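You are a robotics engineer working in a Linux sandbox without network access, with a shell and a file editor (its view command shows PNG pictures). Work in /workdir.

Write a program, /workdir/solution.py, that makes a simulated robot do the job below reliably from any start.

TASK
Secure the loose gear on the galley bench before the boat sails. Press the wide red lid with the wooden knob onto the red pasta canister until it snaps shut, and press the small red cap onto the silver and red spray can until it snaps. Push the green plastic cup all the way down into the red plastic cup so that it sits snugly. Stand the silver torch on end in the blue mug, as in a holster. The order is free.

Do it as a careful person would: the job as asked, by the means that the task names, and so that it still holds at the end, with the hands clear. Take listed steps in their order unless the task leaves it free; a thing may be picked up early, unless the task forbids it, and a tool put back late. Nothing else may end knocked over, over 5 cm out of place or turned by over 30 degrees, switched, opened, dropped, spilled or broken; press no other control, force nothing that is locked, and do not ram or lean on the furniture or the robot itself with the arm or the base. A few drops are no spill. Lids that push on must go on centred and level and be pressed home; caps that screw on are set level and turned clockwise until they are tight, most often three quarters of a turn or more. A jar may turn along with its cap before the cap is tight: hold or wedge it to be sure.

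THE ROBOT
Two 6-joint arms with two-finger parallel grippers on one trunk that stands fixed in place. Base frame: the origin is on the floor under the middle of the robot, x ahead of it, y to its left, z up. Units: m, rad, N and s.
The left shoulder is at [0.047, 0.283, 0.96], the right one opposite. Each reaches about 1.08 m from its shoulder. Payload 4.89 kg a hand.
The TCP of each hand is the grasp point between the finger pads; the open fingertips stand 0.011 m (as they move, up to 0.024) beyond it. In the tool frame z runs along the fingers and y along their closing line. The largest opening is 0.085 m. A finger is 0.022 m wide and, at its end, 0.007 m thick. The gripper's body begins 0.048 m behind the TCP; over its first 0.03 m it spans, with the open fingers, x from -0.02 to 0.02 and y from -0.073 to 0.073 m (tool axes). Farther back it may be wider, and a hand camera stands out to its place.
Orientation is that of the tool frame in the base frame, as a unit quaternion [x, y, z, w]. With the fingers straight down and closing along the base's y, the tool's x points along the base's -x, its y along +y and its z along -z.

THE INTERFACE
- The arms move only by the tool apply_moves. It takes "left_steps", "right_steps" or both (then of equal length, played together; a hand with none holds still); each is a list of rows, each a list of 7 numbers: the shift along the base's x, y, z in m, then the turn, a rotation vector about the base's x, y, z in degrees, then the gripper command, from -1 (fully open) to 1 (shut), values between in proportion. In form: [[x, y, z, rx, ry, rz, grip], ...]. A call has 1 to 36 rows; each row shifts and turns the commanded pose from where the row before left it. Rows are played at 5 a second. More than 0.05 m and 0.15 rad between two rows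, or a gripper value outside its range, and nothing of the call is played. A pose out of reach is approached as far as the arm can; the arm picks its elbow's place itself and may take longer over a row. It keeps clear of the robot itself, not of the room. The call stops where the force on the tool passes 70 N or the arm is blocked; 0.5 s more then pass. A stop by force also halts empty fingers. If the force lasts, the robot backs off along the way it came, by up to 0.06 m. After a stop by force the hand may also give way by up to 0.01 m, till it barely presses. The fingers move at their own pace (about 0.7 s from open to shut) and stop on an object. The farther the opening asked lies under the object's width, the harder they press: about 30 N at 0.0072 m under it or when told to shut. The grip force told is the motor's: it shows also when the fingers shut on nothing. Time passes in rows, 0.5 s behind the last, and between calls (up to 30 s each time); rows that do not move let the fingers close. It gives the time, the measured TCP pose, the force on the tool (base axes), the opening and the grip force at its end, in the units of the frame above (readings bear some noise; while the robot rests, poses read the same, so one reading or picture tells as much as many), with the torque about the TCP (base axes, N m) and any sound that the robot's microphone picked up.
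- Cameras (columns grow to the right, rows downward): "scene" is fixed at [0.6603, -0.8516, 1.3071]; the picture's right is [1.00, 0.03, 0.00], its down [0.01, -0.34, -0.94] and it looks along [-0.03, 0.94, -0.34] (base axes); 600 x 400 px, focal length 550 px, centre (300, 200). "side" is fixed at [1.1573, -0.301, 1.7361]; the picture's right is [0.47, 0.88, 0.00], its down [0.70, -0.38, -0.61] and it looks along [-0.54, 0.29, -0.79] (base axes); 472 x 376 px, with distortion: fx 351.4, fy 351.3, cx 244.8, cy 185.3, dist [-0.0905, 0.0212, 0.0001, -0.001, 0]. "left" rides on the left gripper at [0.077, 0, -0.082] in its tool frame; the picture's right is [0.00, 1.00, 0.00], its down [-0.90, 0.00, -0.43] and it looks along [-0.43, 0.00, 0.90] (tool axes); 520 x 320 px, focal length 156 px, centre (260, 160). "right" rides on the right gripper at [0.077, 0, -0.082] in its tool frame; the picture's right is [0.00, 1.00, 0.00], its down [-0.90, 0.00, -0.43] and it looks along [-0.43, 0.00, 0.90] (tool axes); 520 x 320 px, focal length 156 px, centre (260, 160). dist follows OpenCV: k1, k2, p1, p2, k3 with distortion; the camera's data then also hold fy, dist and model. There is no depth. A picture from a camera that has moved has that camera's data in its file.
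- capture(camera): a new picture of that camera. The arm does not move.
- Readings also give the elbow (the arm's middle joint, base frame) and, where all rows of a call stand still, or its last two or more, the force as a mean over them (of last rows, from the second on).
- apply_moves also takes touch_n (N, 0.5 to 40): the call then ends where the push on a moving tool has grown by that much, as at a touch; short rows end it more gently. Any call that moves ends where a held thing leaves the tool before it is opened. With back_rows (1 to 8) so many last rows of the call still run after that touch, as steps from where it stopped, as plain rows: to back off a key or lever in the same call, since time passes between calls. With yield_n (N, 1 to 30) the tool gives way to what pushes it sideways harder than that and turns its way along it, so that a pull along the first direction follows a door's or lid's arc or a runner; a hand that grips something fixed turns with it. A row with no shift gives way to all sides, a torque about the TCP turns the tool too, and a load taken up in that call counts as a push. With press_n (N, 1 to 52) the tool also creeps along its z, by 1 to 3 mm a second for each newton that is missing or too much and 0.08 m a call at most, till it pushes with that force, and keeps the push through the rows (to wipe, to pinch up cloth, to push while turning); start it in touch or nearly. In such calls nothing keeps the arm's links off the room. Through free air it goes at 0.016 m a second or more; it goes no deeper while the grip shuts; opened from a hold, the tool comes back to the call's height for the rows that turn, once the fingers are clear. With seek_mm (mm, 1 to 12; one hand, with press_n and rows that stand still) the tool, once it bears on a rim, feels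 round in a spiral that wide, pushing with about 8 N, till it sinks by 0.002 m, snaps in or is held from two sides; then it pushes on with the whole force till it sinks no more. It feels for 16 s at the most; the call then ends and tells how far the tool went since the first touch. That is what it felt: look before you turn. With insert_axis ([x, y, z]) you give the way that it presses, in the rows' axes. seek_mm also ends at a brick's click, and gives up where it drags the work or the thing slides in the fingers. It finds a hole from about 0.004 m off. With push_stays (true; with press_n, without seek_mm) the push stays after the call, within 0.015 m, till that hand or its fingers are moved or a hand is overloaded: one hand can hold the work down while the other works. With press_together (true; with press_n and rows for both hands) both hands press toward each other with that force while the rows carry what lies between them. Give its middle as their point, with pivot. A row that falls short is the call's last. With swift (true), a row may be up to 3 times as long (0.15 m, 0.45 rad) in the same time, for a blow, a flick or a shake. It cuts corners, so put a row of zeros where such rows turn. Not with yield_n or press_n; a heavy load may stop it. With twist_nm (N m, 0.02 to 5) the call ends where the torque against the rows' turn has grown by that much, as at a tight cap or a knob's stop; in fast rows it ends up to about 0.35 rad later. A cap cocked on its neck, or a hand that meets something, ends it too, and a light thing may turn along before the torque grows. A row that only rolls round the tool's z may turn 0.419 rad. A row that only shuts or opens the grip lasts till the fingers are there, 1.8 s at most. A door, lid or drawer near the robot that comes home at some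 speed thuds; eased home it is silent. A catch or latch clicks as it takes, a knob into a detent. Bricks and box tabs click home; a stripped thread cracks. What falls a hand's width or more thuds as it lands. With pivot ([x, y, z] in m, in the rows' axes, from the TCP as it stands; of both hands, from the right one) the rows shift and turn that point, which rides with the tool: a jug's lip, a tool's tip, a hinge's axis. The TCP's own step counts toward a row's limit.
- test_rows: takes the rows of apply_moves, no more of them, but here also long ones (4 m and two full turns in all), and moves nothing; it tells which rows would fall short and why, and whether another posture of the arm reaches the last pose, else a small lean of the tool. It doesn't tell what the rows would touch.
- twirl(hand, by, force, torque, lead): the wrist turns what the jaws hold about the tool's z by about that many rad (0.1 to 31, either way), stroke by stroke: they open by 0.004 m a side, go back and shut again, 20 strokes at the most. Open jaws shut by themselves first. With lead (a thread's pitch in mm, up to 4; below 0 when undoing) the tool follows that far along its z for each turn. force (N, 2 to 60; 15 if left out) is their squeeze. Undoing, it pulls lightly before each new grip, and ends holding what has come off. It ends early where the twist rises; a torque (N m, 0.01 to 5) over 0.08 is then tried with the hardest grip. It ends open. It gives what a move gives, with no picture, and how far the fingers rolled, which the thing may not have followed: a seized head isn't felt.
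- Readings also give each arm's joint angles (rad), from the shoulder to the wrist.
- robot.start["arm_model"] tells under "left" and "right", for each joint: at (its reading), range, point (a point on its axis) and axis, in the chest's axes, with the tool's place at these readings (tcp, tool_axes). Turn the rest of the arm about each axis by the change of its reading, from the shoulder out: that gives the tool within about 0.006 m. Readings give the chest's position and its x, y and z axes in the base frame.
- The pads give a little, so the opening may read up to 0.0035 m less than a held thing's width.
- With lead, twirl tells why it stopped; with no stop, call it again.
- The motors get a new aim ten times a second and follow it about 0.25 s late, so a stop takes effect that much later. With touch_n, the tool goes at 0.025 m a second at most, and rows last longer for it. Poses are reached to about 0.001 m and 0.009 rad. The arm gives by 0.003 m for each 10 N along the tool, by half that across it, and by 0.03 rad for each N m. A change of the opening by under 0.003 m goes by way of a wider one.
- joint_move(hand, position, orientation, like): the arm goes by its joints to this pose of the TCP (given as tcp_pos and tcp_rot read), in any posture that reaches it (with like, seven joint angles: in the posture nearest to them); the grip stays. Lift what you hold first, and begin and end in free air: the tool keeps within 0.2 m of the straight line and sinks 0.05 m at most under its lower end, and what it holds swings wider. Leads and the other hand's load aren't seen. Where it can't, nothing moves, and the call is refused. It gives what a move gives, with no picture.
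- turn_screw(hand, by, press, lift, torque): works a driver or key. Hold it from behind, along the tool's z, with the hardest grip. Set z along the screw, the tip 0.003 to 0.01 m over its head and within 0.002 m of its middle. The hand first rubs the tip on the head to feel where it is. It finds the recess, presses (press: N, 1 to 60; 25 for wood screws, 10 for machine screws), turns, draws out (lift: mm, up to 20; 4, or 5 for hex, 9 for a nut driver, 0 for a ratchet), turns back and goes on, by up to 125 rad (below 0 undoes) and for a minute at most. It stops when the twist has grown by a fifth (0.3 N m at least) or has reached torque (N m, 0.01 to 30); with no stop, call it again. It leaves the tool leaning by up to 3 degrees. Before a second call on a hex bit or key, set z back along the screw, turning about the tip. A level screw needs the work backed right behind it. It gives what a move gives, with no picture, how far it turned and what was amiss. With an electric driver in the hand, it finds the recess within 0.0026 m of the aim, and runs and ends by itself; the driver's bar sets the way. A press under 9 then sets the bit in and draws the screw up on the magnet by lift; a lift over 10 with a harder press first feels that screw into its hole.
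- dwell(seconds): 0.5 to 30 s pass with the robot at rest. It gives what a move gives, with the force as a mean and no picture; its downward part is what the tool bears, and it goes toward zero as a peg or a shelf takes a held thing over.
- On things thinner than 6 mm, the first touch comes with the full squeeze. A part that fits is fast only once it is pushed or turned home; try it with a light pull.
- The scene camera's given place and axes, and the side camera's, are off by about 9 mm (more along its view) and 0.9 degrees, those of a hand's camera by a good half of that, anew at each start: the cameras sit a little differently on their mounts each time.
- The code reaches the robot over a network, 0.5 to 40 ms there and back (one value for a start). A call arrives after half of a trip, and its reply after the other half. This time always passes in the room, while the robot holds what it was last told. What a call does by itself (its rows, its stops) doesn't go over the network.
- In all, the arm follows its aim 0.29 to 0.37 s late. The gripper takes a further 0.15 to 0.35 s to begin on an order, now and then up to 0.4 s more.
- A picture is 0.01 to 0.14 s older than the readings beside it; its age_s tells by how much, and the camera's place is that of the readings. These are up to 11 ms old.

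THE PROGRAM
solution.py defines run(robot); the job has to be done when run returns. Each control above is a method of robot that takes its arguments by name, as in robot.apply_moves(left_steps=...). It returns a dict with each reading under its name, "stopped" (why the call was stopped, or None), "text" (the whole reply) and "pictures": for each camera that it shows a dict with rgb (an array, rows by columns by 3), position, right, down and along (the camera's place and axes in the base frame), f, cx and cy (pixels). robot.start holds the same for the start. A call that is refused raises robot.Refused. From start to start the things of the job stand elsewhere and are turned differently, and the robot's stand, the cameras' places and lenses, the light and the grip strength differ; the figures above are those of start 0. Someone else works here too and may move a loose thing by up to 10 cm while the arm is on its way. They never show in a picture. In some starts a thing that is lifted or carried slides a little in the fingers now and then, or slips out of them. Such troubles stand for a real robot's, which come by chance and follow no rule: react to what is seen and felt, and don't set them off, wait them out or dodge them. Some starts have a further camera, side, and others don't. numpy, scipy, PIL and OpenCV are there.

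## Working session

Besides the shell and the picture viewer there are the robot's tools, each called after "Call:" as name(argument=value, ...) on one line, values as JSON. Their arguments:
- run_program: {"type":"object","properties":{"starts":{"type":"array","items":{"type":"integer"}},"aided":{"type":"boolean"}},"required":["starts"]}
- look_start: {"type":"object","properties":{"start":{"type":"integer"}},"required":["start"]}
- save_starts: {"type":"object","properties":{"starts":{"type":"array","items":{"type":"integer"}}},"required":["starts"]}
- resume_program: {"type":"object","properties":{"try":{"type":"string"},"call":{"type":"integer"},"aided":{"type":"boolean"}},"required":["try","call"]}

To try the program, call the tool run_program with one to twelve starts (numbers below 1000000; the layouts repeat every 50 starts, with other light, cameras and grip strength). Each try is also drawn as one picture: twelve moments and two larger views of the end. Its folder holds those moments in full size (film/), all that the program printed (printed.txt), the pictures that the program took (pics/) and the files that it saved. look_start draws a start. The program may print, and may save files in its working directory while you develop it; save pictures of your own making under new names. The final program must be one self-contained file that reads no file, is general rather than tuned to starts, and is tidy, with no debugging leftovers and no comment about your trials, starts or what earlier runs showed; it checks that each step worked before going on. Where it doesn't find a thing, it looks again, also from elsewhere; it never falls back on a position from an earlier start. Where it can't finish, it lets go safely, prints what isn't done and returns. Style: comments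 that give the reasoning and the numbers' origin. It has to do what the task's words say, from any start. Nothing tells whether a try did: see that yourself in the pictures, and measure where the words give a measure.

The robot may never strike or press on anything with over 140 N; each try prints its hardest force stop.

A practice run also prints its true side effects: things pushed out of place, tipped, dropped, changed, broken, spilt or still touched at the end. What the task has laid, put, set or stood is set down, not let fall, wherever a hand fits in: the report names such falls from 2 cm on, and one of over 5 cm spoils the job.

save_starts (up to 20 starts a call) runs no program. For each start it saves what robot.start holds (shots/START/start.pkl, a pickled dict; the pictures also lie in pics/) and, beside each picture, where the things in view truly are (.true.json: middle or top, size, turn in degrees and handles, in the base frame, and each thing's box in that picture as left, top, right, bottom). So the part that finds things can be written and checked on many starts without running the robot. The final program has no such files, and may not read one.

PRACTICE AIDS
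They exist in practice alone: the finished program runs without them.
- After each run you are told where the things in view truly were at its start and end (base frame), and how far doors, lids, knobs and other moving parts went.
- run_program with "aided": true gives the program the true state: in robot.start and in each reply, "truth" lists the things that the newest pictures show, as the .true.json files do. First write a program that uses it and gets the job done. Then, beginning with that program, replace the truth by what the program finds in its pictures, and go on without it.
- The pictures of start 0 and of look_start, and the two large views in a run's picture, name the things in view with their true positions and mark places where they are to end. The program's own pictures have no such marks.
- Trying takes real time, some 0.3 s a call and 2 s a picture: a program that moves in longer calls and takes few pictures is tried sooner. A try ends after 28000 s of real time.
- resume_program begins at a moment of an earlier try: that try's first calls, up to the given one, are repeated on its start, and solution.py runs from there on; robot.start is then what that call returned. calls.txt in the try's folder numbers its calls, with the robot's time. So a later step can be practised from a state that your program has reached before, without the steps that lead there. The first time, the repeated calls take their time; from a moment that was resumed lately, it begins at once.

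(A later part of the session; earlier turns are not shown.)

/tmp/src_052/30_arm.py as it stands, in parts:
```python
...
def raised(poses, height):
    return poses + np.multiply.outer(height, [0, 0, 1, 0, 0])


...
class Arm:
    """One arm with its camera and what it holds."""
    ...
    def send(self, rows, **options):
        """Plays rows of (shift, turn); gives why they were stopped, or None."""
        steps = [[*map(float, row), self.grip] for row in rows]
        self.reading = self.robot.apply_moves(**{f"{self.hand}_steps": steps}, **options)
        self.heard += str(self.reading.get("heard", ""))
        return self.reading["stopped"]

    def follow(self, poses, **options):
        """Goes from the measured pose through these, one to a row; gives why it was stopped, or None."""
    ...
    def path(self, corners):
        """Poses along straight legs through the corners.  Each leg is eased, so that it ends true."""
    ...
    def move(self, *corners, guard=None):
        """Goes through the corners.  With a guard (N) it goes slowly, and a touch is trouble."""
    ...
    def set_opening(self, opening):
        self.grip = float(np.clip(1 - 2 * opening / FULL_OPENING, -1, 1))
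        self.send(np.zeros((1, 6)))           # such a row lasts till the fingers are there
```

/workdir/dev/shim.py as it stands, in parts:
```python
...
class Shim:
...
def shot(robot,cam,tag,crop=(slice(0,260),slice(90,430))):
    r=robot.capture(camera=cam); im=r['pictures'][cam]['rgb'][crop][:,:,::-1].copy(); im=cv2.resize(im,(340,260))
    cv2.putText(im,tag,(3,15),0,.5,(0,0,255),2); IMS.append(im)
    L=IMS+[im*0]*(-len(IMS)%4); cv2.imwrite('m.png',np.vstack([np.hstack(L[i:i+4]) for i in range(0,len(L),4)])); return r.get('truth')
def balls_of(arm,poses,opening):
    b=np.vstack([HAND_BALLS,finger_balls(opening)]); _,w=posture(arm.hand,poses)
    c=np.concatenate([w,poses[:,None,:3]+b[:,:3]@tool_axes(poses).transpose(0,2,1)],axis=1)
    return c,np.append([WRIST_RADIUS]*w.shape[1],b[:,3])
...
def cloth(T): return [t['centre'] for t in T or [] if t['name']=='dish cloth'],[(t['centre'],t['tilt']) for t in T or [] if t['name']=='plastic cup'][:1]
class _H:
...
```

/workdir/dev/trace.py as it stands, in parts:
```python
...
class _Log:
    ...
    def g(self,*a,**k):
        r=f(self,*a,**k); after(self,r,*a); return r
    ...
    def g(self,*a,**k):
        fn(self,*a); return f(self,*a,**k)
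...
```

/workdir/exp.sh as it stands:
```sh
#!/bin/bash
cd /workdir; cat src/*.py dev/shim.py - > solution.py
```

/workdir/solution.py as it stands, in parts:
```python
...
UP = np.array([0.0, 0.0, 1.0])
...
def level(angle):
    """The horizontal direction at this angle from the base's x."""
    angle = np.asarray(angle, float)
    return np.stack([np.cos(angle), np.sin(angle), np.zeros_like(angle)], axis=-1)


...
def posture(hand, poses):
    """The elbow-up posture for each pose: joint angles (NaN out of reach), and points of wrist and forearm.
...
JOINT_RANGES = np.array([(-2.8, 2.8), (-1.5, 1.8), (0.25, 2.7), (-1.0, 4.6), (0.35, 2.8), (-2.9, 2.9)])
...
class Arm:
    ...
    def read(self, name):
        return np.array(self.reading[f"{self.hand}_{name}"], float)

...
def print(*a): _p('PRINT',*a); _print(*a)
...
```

Call:
run_program(starts=[242,243,244,245,246,247,248,249], aided=true)

```text
start 242: the program ran to its end; ended at 307 s after 135 calls; force stops 0; side effects: none; picture: runs/055_start242/film.png
truly, at the start (base frame, m): canister middle [0.879, -0.226, 0.927], turned 71.0 degrees; penetrating oil can middle [0.703, 0.252, 0.941], turned 178.0 degrees; plastic cup middle [0.841, 0.255, 0.911], turned -56.0 degrees; spare beaker top [0.798, 0.044, 0.864], turned 86.0 degrees; torch middle [0.568, 0.125, 0.882], turned -161.0 degrees; mug blue top [0.685, -0.183, 0.864], turned -23.0 degrees; lid middle [0.66, 0.38, 0.883], turned -90.0 degrees; enamel mug middle [0.699, -0.189, 0.9], turned -23.0 degrees
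truly, at the end (base frame, m): canister middle [0.879, -0.226, 0.927], turned 71.0 degrees; penetrating oil can middle [0.704, 0.253, 0.941], turned 178.0 degrees; plastic cup middle [0.805, 0.048, 0.962], turned -63.0 degrees; spare beaker top [0.806, 0.049, 0.864], turned 92.0 degrees; torch middle [0.681, -0.183, 0.946], turned 9.0 degrees; mug blue top [0.685, -0.183, 0.864], turned -23.0 degrees; plastic cup middle [0.806, 0.049, 0.91], turned 92.0 degrees; dish cloth middle [0.846, 0.074, 0.908]; lid middle [0.704, 0.253, 1.013], turned -99.0 degrees; cereal bowl middle [0.95, -0.06, 0.894], turned -90.0 degrees; lid middle [0.879, -0.226, 1.003], turned -80.0 degrees; enamel mug middle [0.699, -0.189, 0.9], turned -23.0 degrees; teaspoon middle [1.045, -0.05, 0.867], turned -85.0 degrees; funnel middle [1.065, -0.23, 0.922], turned -90.0 degrees
truly, parts that move: top drawer unit drawer slides from 0 (shut) to 475 (open) mm: 0 at the start, 0 to 0 on the way, 0 at the end; spray bottle trigger turns from 0 (shut) to 20 (open) degrees: -0 at the start, -0 to -0 on the way, -0 at the end; kitchen scale tare button slides from 0 (shut) to 2 (open) mm: -0 at the start, -0 to -0 on the way, -0 at the end
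Beginning again: the red cup is not where it was.
Beginning again: the left arm fell short.

start 243: the program ran to its end; ended at 300 s after 131 calls; force stops 0; side effects: none; picture: runs/055_start243/film.png
truly, at the start (base frame, m): canister middle [0.846, -0.218, 0.927], turned -168.0 degrees; penetrating oil can middle [0.591, 0.286, 0.941], turned 136.0 degrees; plastic cup middle [0.852, 0.118, 0.911], turned -40.0 degrees; spare beaker top [0.821, -0.08, 0.864], turned -65.0 degrees; torch middle [0.594, -0.019, 0.882], turned 76.0 degrees; mug blue top [0.607, -0.247, 0.864], turned -179.0 degrees; lid middle [0.71, 0.38, 0.883], turned -90.0 degrees; enamel mug middle [0.592, -0.247, 0.9], turned -179.0 degrees
truly, at the end (base frame, m): canister middle [0.847, -0.218, 0.927], turned -168.0 degrees; penetrating oil can middle [0.59, 0.285, 0.941], turned 136.0 degrees; plastic cup middle [0.823, -0.082, 0.954], turned -60.0 degrees; spare beaker top [0.824, -0.082, 0.864], turned -62.0 degrees; torch middle [0.607, -0.247, 0.946], turned -71.0 degrees; mug blue top [0.607, -0.247, 0.864], turned -179.0 degrees; lid middle [0.847, -0.218, 1.003], turned -160.0 degrees; plastic cup middle [0.824, -0.082, 0.91], turned -62.0 degrees; enamel mug middle [0.592, -0.247, 0.9], turned -179.0 degrees; cereal bowl middle [1.0, -0.06, 0.894], turned -90.0 degrees; kitchen scale middle [0.94, -0.445, 0.869], turned -90.0 degrees; funnel middle [1.115, -0.23, 0.922], turned -90.0 degrees; teaspoon middle [1.095, -0.05, 0.867], turned -85.0 degrees
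truly, parts that move: top drawer unit drawer slides from 0 (shut) to 475 (open) mm: 0 at the start, 0 to 0 on the way, 0 at the end; spray bottle trigger turns from 0 (shut) to 20 (open) degrees: -0 at the start, -0 to -0 on the way, -0 at the end; kitchen scale tare button slides from 0 (shut) to 2 (open) mm: -0 at the start, -0 to -0 on the way, -0 at the end; second drawer unit drawer slides from 0 (shut) to 475 (open) mm: 0 at the start, 0 to 0 on the way, 0 at the end; third drawer unit drawer slides from 0 (shut) to 475 (open) mm: 0 at the start, 0 to 0 on the way, 0 at the end; pan locker door turns from 0 (shut) to 108 (open) degrees: 0 at the start, 0 to 0 on the way, 0 at the end

start 244: the program ran to its end; ended at 410 s after 171 calls; force stops 0; side effects: none; picture: runs/055_start244/film.png
truly, at the start (base frame, m): canister middle [0.789, -0.22, 0.927], turned 144.0 degrees; penetrating oil can middle [0.563, 0.201, 0.941], turned 150.0 degrees; plastic cup middle [0.916, 0.229, 0.911], turned -151.0 degrees; spare beaker top [0.761, -0.053, 0.864], turned -178.0 degrees; torch middle [0.653, 0.003, 0.882], turned 92.0 degrees; mug blue top [0.563, -0.186, 0.864], turned 92.0 degrees; enamel mug middle [0.562, -0.171, 0.9], turned 92.0 degrees
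truly, at the end (base frame, m): canister middle [0.789, -0.22, 0.927], turned 144.0 degrees; penetrating oil can middle [0.563, 0.201, 0.941], turned 150.0 degrees; plastic cup middle [0.761, -0.045, 0.956], turned -176.0 degrees; torch middle [0.565, -0.189, 0.946], turned 119.0 degrees; lid middle [0.789, -0.22, 1.003], turned -79.0 degrees; plastic cup middle [0.761, -0.038, 0.911], turned -175.0 degrees; dish cloth middle [0.766, 0.007, 0.9]; cereal bowl middle [0.95, -0.06, 0.894], turned -90.0 degrees; enamel mug middle [0.562, -0.171, 0.9], turned 92.0 degrees; teaspoon middle [1.045, -0.05, 0.867], turned -85.0 degrees; funnel middle [1.065, -0.23, 0.922], turned -90.0 degrees; lid middle [0.563, 0.201, 1.013], turned -111.0 degrees; lid middle [1.19, -0.135, 1.07], turned -90.0 degrees; flask cup middle [1.19, -0.23, 1.092], turned -90.0 degrees; spray bottle trigger middle [1.167, -0.306, 1.085], turned to -0.0 degrees (shut 0.0, open 20.0); water bottle middle [1.19, -0.135, 0.966], turned -90.0 degrees
truly, parts that move: top drawer unit drawer slides from 0 (shut) to 475 (open) mm: 0 at the start, 0 to 0 on the way, 0 at the end; spray bottle trigger turns from 0 (shut) to 20 (open) degrees: -0 at the start, -0 to -0 on the way, -0 at the end; kitchen scale tare button slides from 0 (shut) to 2 (open) mm: -0 at the start, -0 to -0 on the way, -0 at the end; pan locker door turns from 0 (shut) to 108 (open) degrees: 0 at the start, 0 to 0 on the way, 0 at the end
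Not done: push the green cup into the red cup.

start 245: the program ran to its end; ended at 337 s after 144 calls; force stops 0; side effects: none; picture: runs/055_start245/film.png
truly, at the start (base frame, m): canister middle [0.828, -0.298, 0.927], turned -103.0 degrees; penetrating oil can middle [0.623, 0.002, 0.941], turned -109.0 degrees; plastic cup middle [0.925, 0.111, 0.911], turned -27.0 degrees; spare beaker top [0.738, -0.101, 0.864], turned 127.0 degrees; torch middle [0.49, 0.207, 0.882], turned -88.0 degrees; mug blue top [0.499, -0.204, 0.864], turned 56.0 degrees; enamel mug middle [0.507, -0.192, 0.9], turned 56.0 degrees; lid middle [0.59, -0.41, 0.882], turned -90.0 degrees; plastic cup middle [0.738, -0.101, 0.91], turned 127.0 degrees; lid middle [0.61, 0.33, 0.883], turned -90.0 degrees
truly, at the end (base frame, m): canister middle [0.828, -0.298, 0.927], turned -103.0 degrees; penetrating oil can middle [0.624, 0.002, 0.941], turned -109.0 degrees; plastic cup middle [0.737, -0.102, 0.954], turned -19.0 degrees; spare beaker top [0.737, -0.102, 0.864], turned 127.0 degrees; torch middle [0.498, -0.202, 0.946], turned -41.0 degrees; mug blue top [0.499, -0.204, 0.864], turned 56.0 degrees; lid middle [0.828, -0.298, 1.003], turned -76.0 degrees; plastic cup middle [0.737, -0.102, 0.91], turned 127.0 degrees; lid middle [0.624, 0.002, 1.013], turned -120.0 degrees; cereal bowl middle [0.9, -0.11, 0.894], turned -90.0 degrees; enamel mug middle [0.507, -0.192, 0.9], turned 56.0 degrees; teaspoon middle [0.995, -0.1, 0.867], turned -85.0 degrees; funnel middle [1.015, -0.28, 0.922], turned -90.0 degrees; lid middle [1.14, -0.185, 1.07], turned -90.0 degrees; flask cup middle [1.14, -0.28, 1.092], turned -90.0 degrees; kitchen scale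 middle [0.84, -0.495, 0.869], turned -90.0 degrees
truly, parts that move: top drawer unit drawer slides from 0 (shut) to 475 (open) mm: 0 at the start, 0 to 0 on the way, 0 at the end; spray bottle trigger turns from 0 (shut) to 20 (open) degrees: -0 at the start, -0 to -0 on the way, -0 at the end; kitchen scale tare button slides from 0 (shut) to 2 (open) mm: -0 at the start, -0 to -0 on the way, -0 at the end; dial turns from 0 (shut) to 355 (open) degrees: 0 at the start, 0 to 0 on the way, 0 at the end
Beginning again: the canister lid has slipped out of the fingers.

start 246: the program ran to its end; ended at 295 s after 128 calls; force stops 0; side effects: none; picture: runs/055_start246/film.png
truly, at the start (base frame, m): canister middle [0.93, -0.228, 0.927], turned 90.0 degrees; penetrating oil can middle [0.545, 0.405, 0.941], turned -164.0 degrees; plastic cup middle [0.789, 0.122, 0.911], turned -44.0 degrees; spare beaker top [0.789, -0.06, 0.864], turned -22.0 degrees; torch middle [0.576, 0.181, 0.882], turned -87.0 degrees; mug blue top [0.594, -0.14, 0.864], turned -8.0 degrees; lid middle [0.66, 0.38, 0.883], turned -90.0 degrees
truly, at the end (base frame, m): canister middle [0.93, -0.228, 0.927], turned 90.0 degrees; penetrating oil can middle [0.545, 0.405, 0.941], turned -164.0 degrees; plastic cup middle [0.788, -0.061, 0.955], turned -33.0 degrees; spare beaker top [0.788, -0.061, 0.864], turned -22.0 degrees; torch middle [0.594, -0.138, 0.946], turned 9.0 degrees; mug blue top [0.594, -0.14, 0.864], turned -8.0 degrees; lid middle [0.93, -0.228, 1.003], turned -69.0 degrees; plastic cup middle [0.788, -0.061, 0.91], turned -22.0 degrees; cereal bowl middle [0.95, -0.06, 0.894], turned -90.0 degrees; enamel mug middle [0.609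, -0.142, 0.9], turned -8.0 degrees; teaspoon middle [1.045, -0.05, 0.867], turned -85.0 degrees; funnel middle [1.065, -0.23, 0.922], turned -90.0 degrees; lid middle [1.19, -0.135, 1.07], turned -90.0 degrees; kitchen scale middle [0.89, -0.445, 0.869], turned -90.0 degrees; flask cup middle [1.19, -0.23, 1.092], turned -90.0 degrees; spray bottle trigger middle [1.167, -0.306, 1.085], turned to -0.0 degrees (shut 0.0, open 20.0)
truly, parts that move: top drawer unit drawer slides from 0 (shut) to 475 (open) mm: 0 at the start, 0 to 0 on the way, 0 at the end; spray bottle trigger turns from 0 (shut) to 20 (open) degrees: -0 at the start, -0 to -0 on the way, -0 at the end; kitchen scale tare button slides from 0 (shut) to 2 (open) mm: -0 at the start, -0 to -0 on the way, -0 at the end; second drawer unit drawer slides from 0 (shut) to 475 (open) mm: 0 at the start, 0 to 0 on the way, 0 at the end; third drawer unit drawer slides from 0 (shut) to 475 (open) mm: 0 at the start, 0 to 0 on the way, 0 at the end

start 247: the program ran to its end; ended at 459 s after 182 calls; force stops 0; side effects: none; picture: runs/055_start247/film.png
truly, at the start (base frame, m): canister middle [0.802, -0.197, 0.927], turned -179.0 degrees; penetrating oil can middle [0.704, 0.217, 0.941], turned -59.0 degrees; plastic cup middle [0.882, 0.099, 0.911], turned -173.0 degrees; spare beaker top [0.756, 0.053, 0.864], turned 120.0 degrees; torch middle [0.589, 0.159, 0.882], turned 75.0 degrees; mug blue top [0.63, -0.237, 0.864], turned 171.0 degrees; enamel mug middle [0.615, -0.235, 0.9], turned 171.0 degrees; lid middle [0.64, -0.36, 0.882], turned -90.0 degrees
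truly, at the end (base frame, m): canister middle [0.802, -0.197, 0.927], turned -179.0 degrees; penetrating oil can middle [0.704, 0.217, 0.941], turned -59.0 degrees; plastic cup middle [0.755, 0.053, 0.954], turned 177.0 degrees; spare beaker top [0.755, 0.053, 0.864], turned 120.0 degrees; torch middle [0.627, -0.232, 0.946], turned -102.0 degrees; mug blue top [0.63, -0.237, 0.864], turned 171.0 degrees; lid middle [0.704, 0.217, 1.013], turned -110.0 degrees; plastic cup middle [0.755, 0.053, 0.91], turned 120.0 degrees; dish cloth middle [0.89, 0.231, 0.862]; cereal bowl middle [0.95, -0.06, 0.894], turned -90.0 degrees; lid middle [0.802, -0.197, 1.003], turned -79.0 degrees; teaspoon middle [1.045, -0.05, 0.867], turned -85.0 degrees; side plate middle [1.137, 0.24, 0.87], turned -90.0 degrees; dish brush middle [0.785, 0.52, 0.88], turned -88.0 degrees; enamel mug middle [0.615, -0.235, 0.9], turned 171.0 degrees
truly, parts that move: top drawer unit drawer slides from 0 (shut) to 475 (open) mm: 0 at the start, 0 to 0 on the way, 0 at the end; spray bottle trigger turns from 0 (shut) to 20 (open) degrees: -0 at the start, -0 to -0 on the way, -0 at the end; kitchen scale tare button slides from 0 (shut) to 2 (open) mm: -0 at the start, -0 to -0 on the way, -0 at the end; second drawer unit drawer slides from 0 (shut) to 475 (open) mm: 0 at the start, 0 to 0 on the way, 0 at the end; third drawer unit drawer slides from 0 (shut) to 475 (open) mm: 0 at the start, 0 to 0 on the way, 0 at the end
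Beginning again: the torch is not where it was.
Beginning again: the torch needs another grasp.
Beginning again: the torch needs another grasp.
Beginning again: the torch has slipped out of the fingers.

start 248: the program ran to its end; ended at 345 s after 149 calls; force stops 0; side effects: none; picture: runs/055_start248/film.png
truly, at the start (base frame, m): canister middle [0.77, -0.18, 0.927], turned -109.0 degrees; penetrating oil can middle [0.55, 0.2, 0.941], turned -92.0 degrees; plastic cup middle [0.806, 0.18, 0.911], turned -54.0 degrees; spare beaker top [0.786, -0.046, 0.864], turned -156.0 degrees; torch middle [0.606, 0.035, 0.882], turned -125.0 degrees; mug blue top [0.55, -0.167, 0.864], turned 92.0 degrees; enamel mug middle [0.55, -0.152, 0.9], turned 92.0 degrees; lid middle [0.66, 0.33, 0.883], turned -90.0 degrees; lid middle [0.64, -0.41, 0.882], turned -90.0 degrees; plastic cup middle [0.786, -0.046, 0.91], turned -156.0 degrees
truly, at the end (base frame, m): canister middle [0.77, -0.18, 0.927], turned -109.0 degrees; penetrating oil can middle [0.55, 0.2, 0.941], turned -92.0 degrees; plastic cup middle [0.787, -0.046, 0.955], turned -96.0 degrees; spare beaker top [0.787, -0.046, 0.864], turned -156.0 degrees; torch middle [0.544, -0.163, 0.946], turned -49.0 degrees; mug blue top [0.55, -0.167, 0.864], turned 92.0 degrees; lid middle [0.77, -0.18, 1.003], turned -70.0 degrees; plastic cup middle [0.787, -0.046, 0.91], turned -156.0 degrees; cereal bowl middle [0.95, -0.11, 0.894], turned -90.0 degrees; teaspoon middle [1.045, -0.1, 0.867], turned -85.0 degrees; enamel mug middle [0.55, -0.152, 0.9], turned 92.0 degrees; funnel middle [1.065, -0.28, 0.922], turned -90.0 degrees; lid middle [1.19, -0.185, 1.07], turned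 -90.0 degrees; dish cloth middle [0.89, 0.181, 0.862]; water bottle middle [1.19, -0.185, 0.966], turned -90.0 degrees; flask cup middle [1.19, -0.28, 1.092], turned -90.0 degrees
truly, parts that move: top drawer unit drawer slides from 0 (shut) to 475 (open) mm: 0 at the start, 0 to 0 on the way, 0 at the end; spray bottle trigger turns from 0 (shut) to 20 (open) degrees: -0 at the start, -0 to -0 on the way, -0 at the end; kitchen scale tare button slides from 0 (shut) to 2 (open) mm: -0 at the start, -0 to -0 on the way, -0 at the end
Beginning again: the left arm was stopped: stopped in row 7 (left hand): the held thing left the tool; the commanded pose is now the measured one.

start 249: the program ran to its end; ended at 301 s after 132 calls; force stops 0; side effects: none; picture: runs/055_start249/film.png
truly, at the start (base frame, m): canister middle [0.854, -0.254, 0.927], turned 88.0 degrees; penetrating oil can middle [0.526, 0.241, 0.941], turned -174.0 degrees; plastic cup middle [0.872, 0.239, 0.911], turned 88.0 degrees; spare beaker top [0.802, -0.135, 0.864], turned -163.0 degrees; torch middle [0.597, 0.117, 0.882], turned 164.0 degrees; mug blue top [0.559, -0.16, 0.864], turned 65.0 degrees; enamel mug middle [0.565, -0.147, 0.9], turned 65.0 degrees; lid middle [0.66, 0.38, 0.883], turned -90.0 degrees; plastic cup middle [0.802, -0.135, 0.91], turned -163.0 degrees; lid middle [0.64, -0.36, 0.882], turned -90.0 degrees
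truly, at the end (base frame, m): canister middle [0.854, -0.254, 0.927], turned 88.0 degrees; penetrating oil can middle [0.526, 0.241, 0.941], turned -174.0 degrees; plastic cup middle [0.774, -0.133, 0.957], turned 77.0 degrees; spare beaker top [0.773, -0.133, 0.864], turned -159.0 degrees; torch middle [0.558, -0.159, 0.946], turned -36.0 degrees; mug blue top [0.559, -0.16, 0.864], turned 65.0 degrees; lid middle [0.854, -0.254, 1.003], turned -169.0 degrees; plastic cup middle [0.773, -0.133, 0.91], turned -159.0 degrees; dish cloth middle [0.823, -0.112, 0.89]; enamel mug middle [0.565, -0.147, 0.9], turned 65.0 degrees; cereal bowl middle [0.95, -0.06, 0.894], turned -90.0 degrees; kitchen scale middle [0.89, -0.445, 0.869], turned -90.0 degrees; funnel middle [1.065, -0.23, 0.922], turned -90.0 degrees; kitchen scale tare button middle [0.804, -0.5, 0.879], slid to -0.0 (shut 0.0, open 0.002); teaspoon middle [1.045, -0.05, 0.867], turned -85.0 degrees; spray bottle trigger middle [1.167, -0.306, 1.085], turned to -0.0 degrees (shut 0.0, open 20.0)
truly, parts that move: top drawer unit drawer slides from 0 (shut) to 475 (open) mm: 0 at the start, 0 to 0 on the way, 0 at the end; spray bottle trigger turns from 0 (shut) to 20 (open) degrees: -0 at the start, -0 to -0 on the way, -0 at the end; kitchen scale tare button slides from 0 (shut) to 2 (open) mm: -0 at the start, -0 to -0 on the way, -0 at the end; pan locker door turns from 0 (shut) to 108 (open) degrees: 0 at the start, 0 to 0 on the way, 0 at the end
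```

```bash
cd /workdir; cp -r src /tmp/src_055; cat > /tmp/g.py <<'E'
exec(open('/workdir/solution.py').read().split('# ======== ')[0]); exec(open('/workdir/dev/shim.py').read())
def gap(lp,lo,rp,ro):
    c,r=balls_of(_H('left'),lp[None],lo); c2,r2=balls_of(_H('right'),rp[None],ro)
    return (np.linalg.norm(c[0][:,None]-c2[0],axis=-1)-r[:,None]-r2).min()
def marg(h,p):
    a=posture(h,p[None])[0][0]; return np.minimum(a-JOINT_RANGES[:,0],JOINT_RANGES[:,1]-a).min().round(2),a.round(2)
D=np.radians
foot=np.array([.66,.05,1.24])
for ly in (-120,-75,-30):
  for ry in (45,60):
    lp=np.array([*(foot+.092*UP),D(ly),D(15)]); rp=np.array([*(foot+.035*UP+.012*level(D(ry))),D(ry),D(90)])
    print(ly,ry,'gap %.3f'%gap(lp,.073,rp,.085),marg('left',lp)[0],marg('right',rp))
for ry in (30,-150,45):
  for ly in (-45,-60):
    rp=np.array([.66,0,1.26,D(ry),0]); 
    for s in (-.035,.13):
        lp=np.array([*(rp[:3]+s*level(D(ry))-.06*UP),D(ly),D(90)])
        print(ry,ly,s,'gap %.3f'%gap(lp,.0,rp,.062),marg('left',lp),marg('right',rp)[0])
E
python3 /tmp/g.py
```

```text
-120 45 gap 0.028 nan (np.float64(0.79), array([ 0.36,  0.4 ,  1.63,  3.61,  1.14, -0.  ]))
-120 60 gap 0.029 nan (np.float64(0.44), array([ 0.27,  0.45,  1.56,  3.58,  0.79, -0.  ]))
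-75 45 gap 0.026 0.07 (np.float64(0.79), array([ 0.36,  0.4 ,  1.63,  3.61,  1.14, -0.  ]))
-75 60 gap 0.028 0.07 (np.float64(0.44), array([ 0.27,  0.45,  1.56,  3.58,  0.79, -0.  ]))
-30 45 gap 0.022 0.3 (np.float64(0.79), array([ 0.36,  0.4 ,  1.63,  3.61,  1.14, -0.  ]))
-30 60 gap 0.020 0.3 (np.float64(0.44), array([ 0.27,  0.45,  1.56,  3.58,  0.79, -0.  ]))
30 -45 -0.035 gap 0.030 (np.float64(0.74), array([ 0.31,  0.39,  1.88,  3.84,  1.09, -0.  ])) nan
30 -45 0.13 gap 0.050 (np.float64(0.53), array([ 0.09,  0.57,  1.59,  3.73,  0.88, -0.  ])) nan
30 -60 -0.035 gap 0.027 (np.float64(0.37), array([ 0.2 ,  0.44,  1.81,  3.82,  0.72, -0.  ])) nan
30 -60 0.13 gap 0.063 (np.float64(0.19), array([ 0.02,  0.65,  1.46,  3.67,  0.54, -0.  ])) nan
-150 -45 -0.035 gap 0.028 (np.float64(0.64), array([ 0.2 ,  0.46,  1.78,  3.8 ,  0.99, -0.  ])) nan
-150 -45 0.13 gap 0.080 (np.float64(0.72), array([ 0.48,  0.32,  1.98,  3.88,  1.26, -0.  ])) nan
-150 -60 -0.035 gap 0.027 (np.float64(0.29), array([ 0.11,  0.52,  1.68,  3.77,  0.64, -0.  ])) nan
-150 -60 0.13 gap 0.063 (np.float64(0.52), array([ 0.35,  0.35,  1.95,  3.87,  0.87, -0.  ])) nan
45 -45 -0.035 gap 0.027 (np.float64(0.75), array([ 0.32,  0.41,  1.86,  3.83,  1.1 , -0.  ])) nan
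45 -45 0.13 gap 0.063 (np.float64(0.48), array([ 0.04,  0.52,  1.68,  3.77,  0.83, -0.  ])) nan
45 -60 -0.035 gap 0.028 (np.float64(0.39), array([ 0.21,  0.45,  1.79,  3.81,  0.74, -0.  ])) nan
45 -60 0.13 gap 0.080 (np.float64(0.15), array([-0.03,  0.59,  1.55,  3.71,  0.5 , -0.  ])) nan
```

```bash
cd /workdir; sed -i '/^foot=/,$d' /tmp/g.py; cat > /tmp/g2.py <<'E'
exec(open('/tmp/g.py').read())
for P in ((.55,0,1.22),(.52,-.05,1.24),(.6,-.1,1.22),(.6,-.15,1.24)):
  P=np.array(P); foot=P-.035*UP; print(P)
  for ly,ry in ((-120,60),(-75,45),(-30,45)):
    lp=np.array([*(foot+.092*UP),D(ly),D(15)]); rp=np.array([*(foot+.035*UP+.012*level(D(ry))),D(ry),D(90)])
    print('  hand over',ly,ry,'gap %.3f'%gap(lp,.073,rp,.085),marg('left',lp)[0],marg('right',rp)[0])
  for ry,ly in ((30,-60),(45,-45),(-135,-45)):
    rp=np.array([*P,D(ry),0]); 
    print('  peel',ry,ly,marg('right',rp)[0],[marg('left',np.array([*(rp[:3]+s*level(D(ry))-.07*UP),D(ly),D(90)]))[0] for s in (-.035,.13)])
E
python3 /tmp/g2.py | sed 's/np.float64//g'
```

```text
[0.55 0.   1.22]
  hand over -120 60 gap 0.029 0.49 0.39
  hand over -75 45 gap 0.026 0.74 0.65
  hand over -30 45 gap 0.022 0.81 0.65
  peel 30 -60 0.68 [(0.43), (0.2)]
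  peel 45 -45 0.68 [(0.54), (0.49)]
  peel -135 -45 0.04 [(0.55), (0.55)]
[ 0.52 -0.05  1.24]
  hand over -120 60 gap 0.029 0.36 0.28
  hand over -75 45 gap 0.026 0.63 0.53
  hand over -30 45 gap 0.022 0.68 0.53
  peel 30 -60 0.81 [(0.58), (0.31)]
  peel 45 -45 0.81 [(0.61), (0.62)]
  peel -135 -45 0.1 [(0.61), (0.63)]
[ 0.6  -0.1   1.22]
  hand over -120 60 gap 0.029 nan 0.14
  hand over -75 45 gap 0.026 0.25 0.5
  hand over -30 45 gap 0.022 0.34 0.5
  peel 30 -60 0.75 [(0.61), (0.38)]
  peel 45 -45 0.75 [(0.67), (0.69)]
  peel -135 -45 0.22 [(0.67), (0.69)]
[ 0.6  -0.15  1.24]
  hand over -120 60 gap 0.029 nan 0.02
  hand over -75 45 gap 0.026 nan 0.36
  hand over -30 45 gap 0.022 nan 0.36
  peel 30 -60 0.76 [(0.7), (0.46)]
  peel 45 -45 0.76 [(0.77), (0.78)]
  peel -135 -45 0.3 [(0.76), (0.79)]
```

```bash
cd /workdir; cat >> dev/shim.py <<'E'
D=np.radians
class Peel2:
    def __init__(s,robot,hold=.035,deep=.014,P=(.55,0,1.22),lean=0):
        s.robot=robot=Shim(robot); s.L,s.R=L,R=Arm(robot,'left'),Arm(robot,'right'); L.grip=1.0
        s.P=P=np.array(P); foot=P-hold*UP; p=L.pose; s.a=a=level(D(45)); s.b=level(D(-45)); s.hold=hold
        L.move(raised(p,.22),np.array([*(foot+.092*UP),D(-45),p[4]]))
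        def rp(d): return np.array([*(P+d*a),D(45),D(90)])
        R.set_opening(.085); R.move(np.array([.42,-.3,1.25,D(45),D(45)]),rp(-.09)); s.pic('near','right')
        print(R.follow(R.path([rp(deep)]),touch_n=2.5),(R.tcp-P)@a); R.set_opening(0); print('side grasp',R.opening)
        L.set_opening(.085); L.move(raised(L.pose,.04),np.array([.42,.28,1.28,D(-45),D(45)])); s.pic('taken','right')
        R.move(np.array([*P,D(45),D(lean)])); s.pic('level','right')
        s.foot=P-hold*a+deep*UP
    def lp(s,along,down,back=0): return np.array([*(s.foot+along*s.a-down*UP-back*s.b),D(-45),D(90)])
    def pinch(s,along,down,back=0):
        L=s.L; L.move(s.lp(along,down,.14)); s.pic('before','left'); L.move(s.lp(along,down,back),guard=8); L.set_opening(0); print('pinch',L.opening); s.cmd=np.array([along,down])
    def go(s,along,down):
        new=np.array([along,down]); dl=new-s.cmd; n=int(max(np.hypot(*dl)/.005,1))+1
        st=s.L.send([[*((dl[0]*s.a-dl[1]*UP)/n),0,0,0]]*n+[[0]*6]*2); s.cmd=new; s.R.reading=s.L.reading
        F=s.L.read('wrist_force'); o=s.L.tcp-s.foot
        print('al %3d dn %3d | is %3d %3d | along %4.1f down %4.1f side %4.1f | w %.4f %.4f R %s'%(along*1000,down*1000,o@s.a*1000,-o[2]*1000,-F@s.a,F[2],F@s.b,s.L.opening,s.R.opening,((s.R.tcp-s.P)*1000).round()),st or '')
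        return np.linalg.norm(F)
    def pic(s,tag,cam='right'):
        T=shot(s.robot,cam,tag,(slice(20,320),slice(90,430))); c,g=cloth(T)
        print('   ',tag,'cloth',c and (np.array(c[0])-s.P),'cup',g and (np.array(g[0][0])-s.P,g[0][1]))
E
./exp.sh <<'E'
def run(robot):
    P=Peel2(robot); P.pinch(0,.09,-.005)
    dn=.09
    for k in range(6):
        dn+=.006
        if P.go(0,dn)>4: break
    P.pic('taut'); rope=dn-.029
    for ang in (20,35,48,58): F=P.go(rope*np.sin(D(ang)),.029+rope*np.cos(D(ang)))
    P.pic('swung'); al,dn=P.cmd
    for k in range(15):
        al+=.01; F=P.go(al,dn)
        if k%3==2: P.pic('%d'%(al*1000))
        if F>30: break
    for k in range(4):
        dn+=.012
        if P.go(al,dn)>8: break
    P.pic('away'); P.pic('away','left')
E
```

```text
(no output)
```

Call:
resume_program(try="042_start222", call=106, aided=true)

```text
start 222: the program ran to its end; ended at 343 s after 56 calls; force stops 0; side effects: lubricant can tipped; lubricant can was pushed out of place; dish cloth was pushed out of place; beaker is still touched; dish cloth is still touched; picture: runs/056_start222/film.png
truly, at the start (base frame, m): canister middle [0.778, -0.293, 0.927], turned 26.0 degrees; penetrating oil can middle [0.505, 0.248, 0.941], turned 33.0 degrees; plastic cup middle [0.84, 0.209, 0.911], turned -51.0 degrees; spare beaker top [0.73, -0.13, 0.864], turned 49.0 degrees; torch middle [0.536, -0.026, 0.882], turned 40.0 degrees; mug blue top [0.498, -0.24, 0.864], turned -106.0 degrees; lid middle [0.61, 0.33, 0.883], turned -90.0 degrees; enamel mug middle [0.494, -0.255, 0.9], turned -106.0 degrees; dish cloth middle [0.84, 0.181, 0.862]; plastic cup middle [0.73, -0.13, 0.91], turned 49.0 degrees; dish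 brush middle [0.735, 0.47, 0.88], turned -88.0 degrees
truly, at the end (base frame, m): canister middle [0.777, -0.293, 0.927], turned 26.0 degrees; penetrating oil can middle [0.6, 0.325, 0.893], turned -52.0 degrees; plastic cup middle [0.563, 0.012, 1.236], turned -45.0 degrees; spare beaker top [0.73, -0.13, 0.864], turned 49.0 degrees; torch middle [0.497, -0.239, 0.946], turned -61.0 degrees; mug blue top [0.498, -0.24, 0.864], turned -106.0 degrees; dish cloth middle [0.681, 0.123, 1.113]; lid middle [0.657, 0.369, 0.893], turned -52.0 degrees; plastic cup middle [0.73, -0.13, 0.91], turned 49.0 degrees; dish brush middle [0.735, 0.47, 0.88], turned -88.0 degrees; cereal bowl middle [0.9, -0.11, 0.894], turned -90.0 degrees; enamel mug middle [0.494, -0.254, 0.9], turned -106.0 degrees; lid middle [0.777, -0.293, 1.003], turned -80.0 degrees
truly, parts that move: top drawer unit drawer slides from 0 (shut) to 475 (open) mm: 0 at the start, 0 to 0 on the way, 0 at the end; second drawer unit drawer slides from 0 (shut) to 475 (open) mm: 0 at the start, 0 to 0 on the way, 0 at the end
 82 dn  80 | is  82  81 | along  2.3 down  0.4 side -1.2 | w 0.0031 0.0632 R [1. 0. 2.] 
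    swung cloth [ 0.02   0.013 -0.046] cup (array([0.013, 0.013, 0.015]), 90)
al  92 dn  80 | is  91  81 | along  3.8 down  1.1 side -0.0 | w 0.0031 0.0632 R [1. 0. 1.] 
al 102 dn  80 | is 102  82 | along  3.2 down  0.5 side -0.6 | w 0.0031 0.0632 R [1. 0. 2.] 
al 112 dn  80 | is 111  81 | along  0.6 down -0.5 side -0.6 | w 0.0031 0.0632 R [ 1. -0.  2.] 
    112 cloth [ 0.042  0.033 -0.048] cup (array([0.013, 0.012, 0.015]), 90)
al 122 dn  80 | is 121  81 | along  0.8 down  0.2 side -1.3 | w 0.0031 0.0632 R [ 1. -0.  2.] 
al 132 dn  80 | is 131  82 | along  1.2 down  0.2 side -0.2 | w 0.0031 0.0632 R [ 1. -0.  2.] 
al 142 dn  80 | is 141  82 | along  1.6 down  0.3 side -0.4 | w 0.0031 0.0632 R [ 1. -0.  2.] 
    142 cloth [ 0.062  0.055 -0.049] cup (array([0.013, 0.012, 0.015]), 90)
al 152 dn  80 | is 152  81 | along  0.8 down -0.4 side  0.4 | w 0.0031 0.0632 R [ 1. -0.  2.] 
al 162 dn  80 | is 163  81 | along  0.6 down -0.3 side -1.2 | w 0.0031 0.0632 R [ 1. -0.  2.] 
al 172 dn  80 | is 172  81 | along -0.3 down -0.3 side -0.4 | w 0.0031 0.0632 R [ 1. -0.  2.] 
    172 cloth [ 0.085  0.078 -0.049] cup (array([0.013, 0.012, 0.016]), 90)
al 182 dn  80 | is 182  81 | along  1.3 down -0.7 side  0.2 | w 0.0031 0.0632 R [ 1. -0.  2.] 
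al 192 dn  80 | is 192  81 | along -0.2 down -0.7 side  0.1 | w 0.0031 0.0632 R [ 1. -0.  2.] 
al 202 dn  80 | is 202  82 | along  0.1 down -0.4 side  0.9 | w 0.0031 0.0632 R [ 1. -0.  2.] 
    202 cloth [ 0.109  0.102 -0.059] cup (array([0.013, 0.012, 0.016]), 90)
al 212 dn  80 | is 213  81 | along -0.1 down -0.5 side -0.1 | w 0.0031 0.0632 R [ 1. -0.  2.] 
al 222 dn  80 | is 223  82 | along -0.4 down -0.1 side -0.4 | w 0.0031 0.0632 R [ 1. -0.  2.] 
al 232 dn  80 | is 233  82 | along  0.0 down -0.3 side -0.7 | w 0.0031 0.0632 R [ 1. -0.  2.] 
    232 cloth [ 0.131  0.124 -0.059] cup (array([0.013, 0.012, 0.016]), 90)
al 232 dn  92 | is 233  94 | along  0.4 down  0.7 side  0.6 | w 0.0031 0.0632 R [ 1. -0.  2.] 
al 232 dn 104 | is 233 105 | along  0.2 down  0.6 side  0.1 | w 0.0031 0.0632 R [ 1. -0.  2.] 
al 232 dn 116 | is 233 117 | along -0.4 down -0.1 side  0.4 | w 0.0031 0.0632 R [ 1. -0.  2.] 
al 232 dn 128 | is 233 129 | along -0.8 down  0.3 side  0.0 | w 0.0031 0.0632 R [ 1. -0.  2.] 
    away cloth [ 0.131  0.123 -0.107] cup (array([0.013, 0.012, 0.016]), 90)
    away cloth [ 0.131  0.123 -0.107] cup (array([0.013, 0.012, 0.016]), 90)
```

View /workdir/runs/056_start222/m.png

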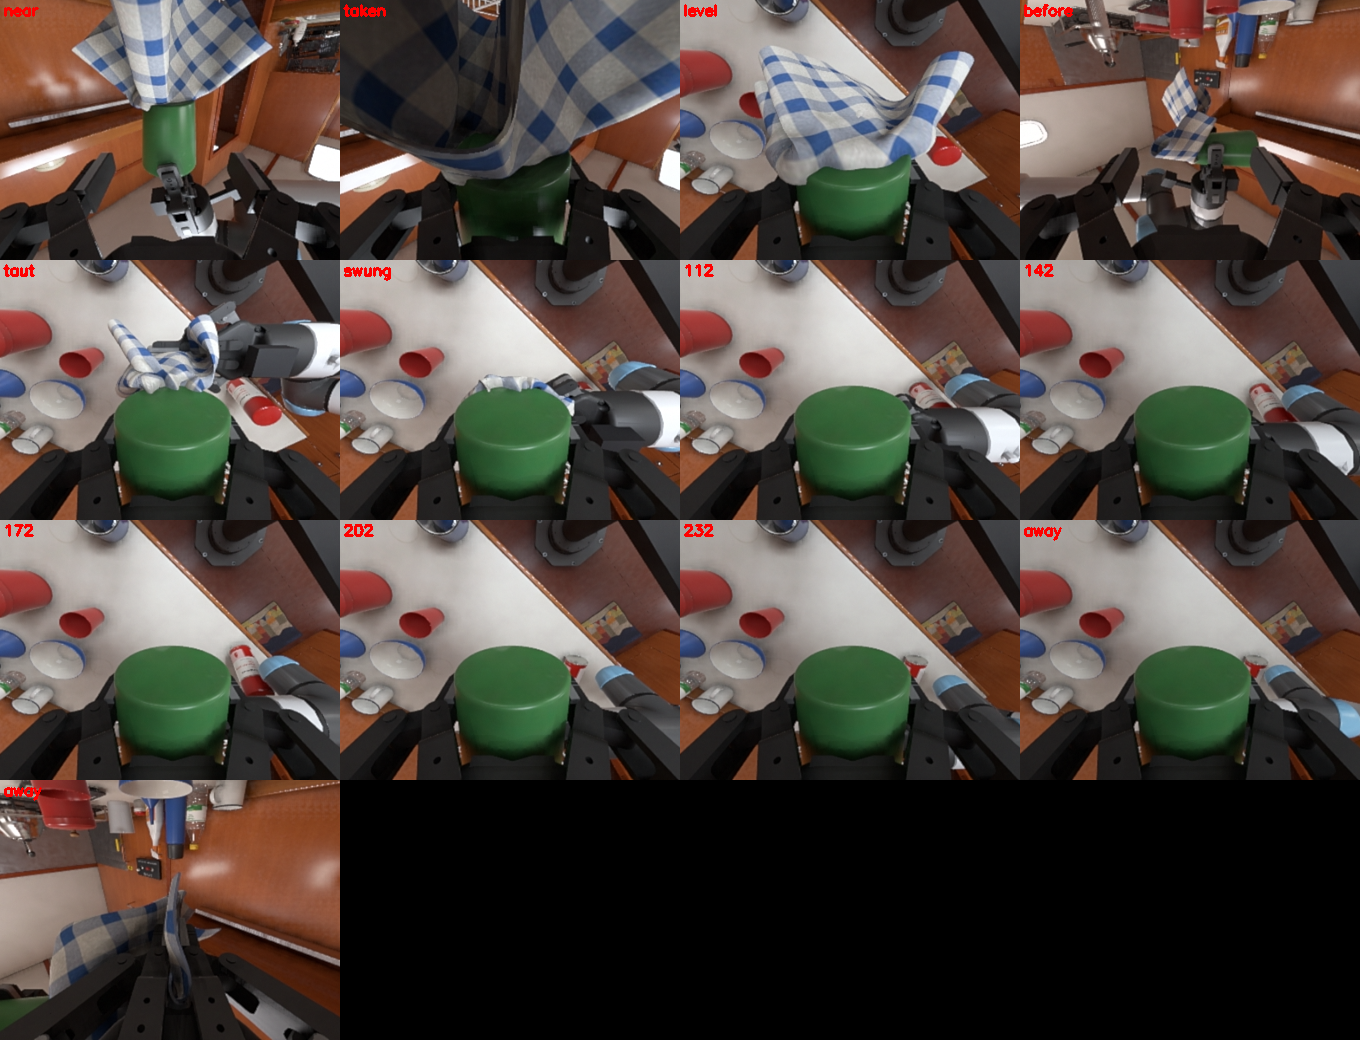

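```bash
cd /workdir; head -22 runs/056_start222/printed.txt
```

```text
    near cloth [-0.002 -0.007 -0.095] cup (array([ 0.   , -0.001,  0.016]), 0)
None 0.013505739520663017
side grasp 0.0632
    taken cloth [-0.001 -0.007 -0.095] cup (array([ 0.   , -0.001,  0.016]), 0)
    level cloth [-0.026 -0.032 -0.042] cup (array([0.013, 0.012, 0.015]), 90)
    before cloth [-0.026 -0.033 -0.042] cup (array([0.013, 0.012, 0.016]), 90)
pinch 0.0031
al   0 dn  96 | is   0  96 | along -0.1 down -0.7 side  0.1 | w 0.0031 0.0632 R [ 1. -0.  2.] 
al   0 dn 102 | is   0 102 | along  0.1 down  1.1 side -0.4 | w 0.0031 0.0632 R [ 1. -0.  1.] 
al   0 dn 108 | is   0 108 | along  0.2 down  0.7 side  0.1 | w 0.0031 0.0632 R [ 1. -0.  2.] 
al   0 dn 114 | is   0 114 | along  0.4 down  0.7 side -0.4 | w 0.0031 0.0632 R [ 1. -0.  2.] 
al   0 dn 120 | is   0 120 | along  0.1 down  1.1 side -0.7 | w 0.0031 0.0632 R [ 1. -0.  1.] 
al   0 dn 126 | is   0 126 | along -0.5 down  1.0 side -0.5 | w 0.0031 0.0632 R [ 1. -0.  1.] 
    taut cloth [-0.021 -0.029 -0.076] cup (array([0.013, 0.012, 0.015]), 90)
al  33 dn 120 | is  33 121 | along  0.8 down  0.6 side -0.6 | w 0.0031 0.0632 R [ 1. -0.  1.] 
al  55 dn 108 | is  56 109 | along  0.2 down  0.7 side  0.5 | w 0.0031 0.0632 R [ 1. -0.  2.] 
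al  72 dn  93 | is  71  94 | along  0.4 down  1.0 side  0.6 | w 0.0031 0.0632 R [ 1. -0.  2.] 
al  82 dn  80 | is  82  81 | along  2.3 down  0.4 side -1.2 | w 0.0031 0.0632 R [1. 0. 2.] 
    swung cloth [ 0.02   0.013 -0.046] cup (array([0.013, 0.013, 0.015]), 90)
al  92 dn  80 | is  91  81 | along  3.8 down  1.1 side -0.0 | w 0.0031 0.0632 R [1. 0. 1.] 
al 102 dn  80 | is 102  82 | along  3.2 down  0.5 side -0.6 | w 0.0031 0.0632 R [1. 0. 2.] 
al 112 dn  80 | is 111  81 | along  0.6 down -0.5 side -0.6 | w 0.0031 0.0632 R [ 1. -0.  2.] 
```

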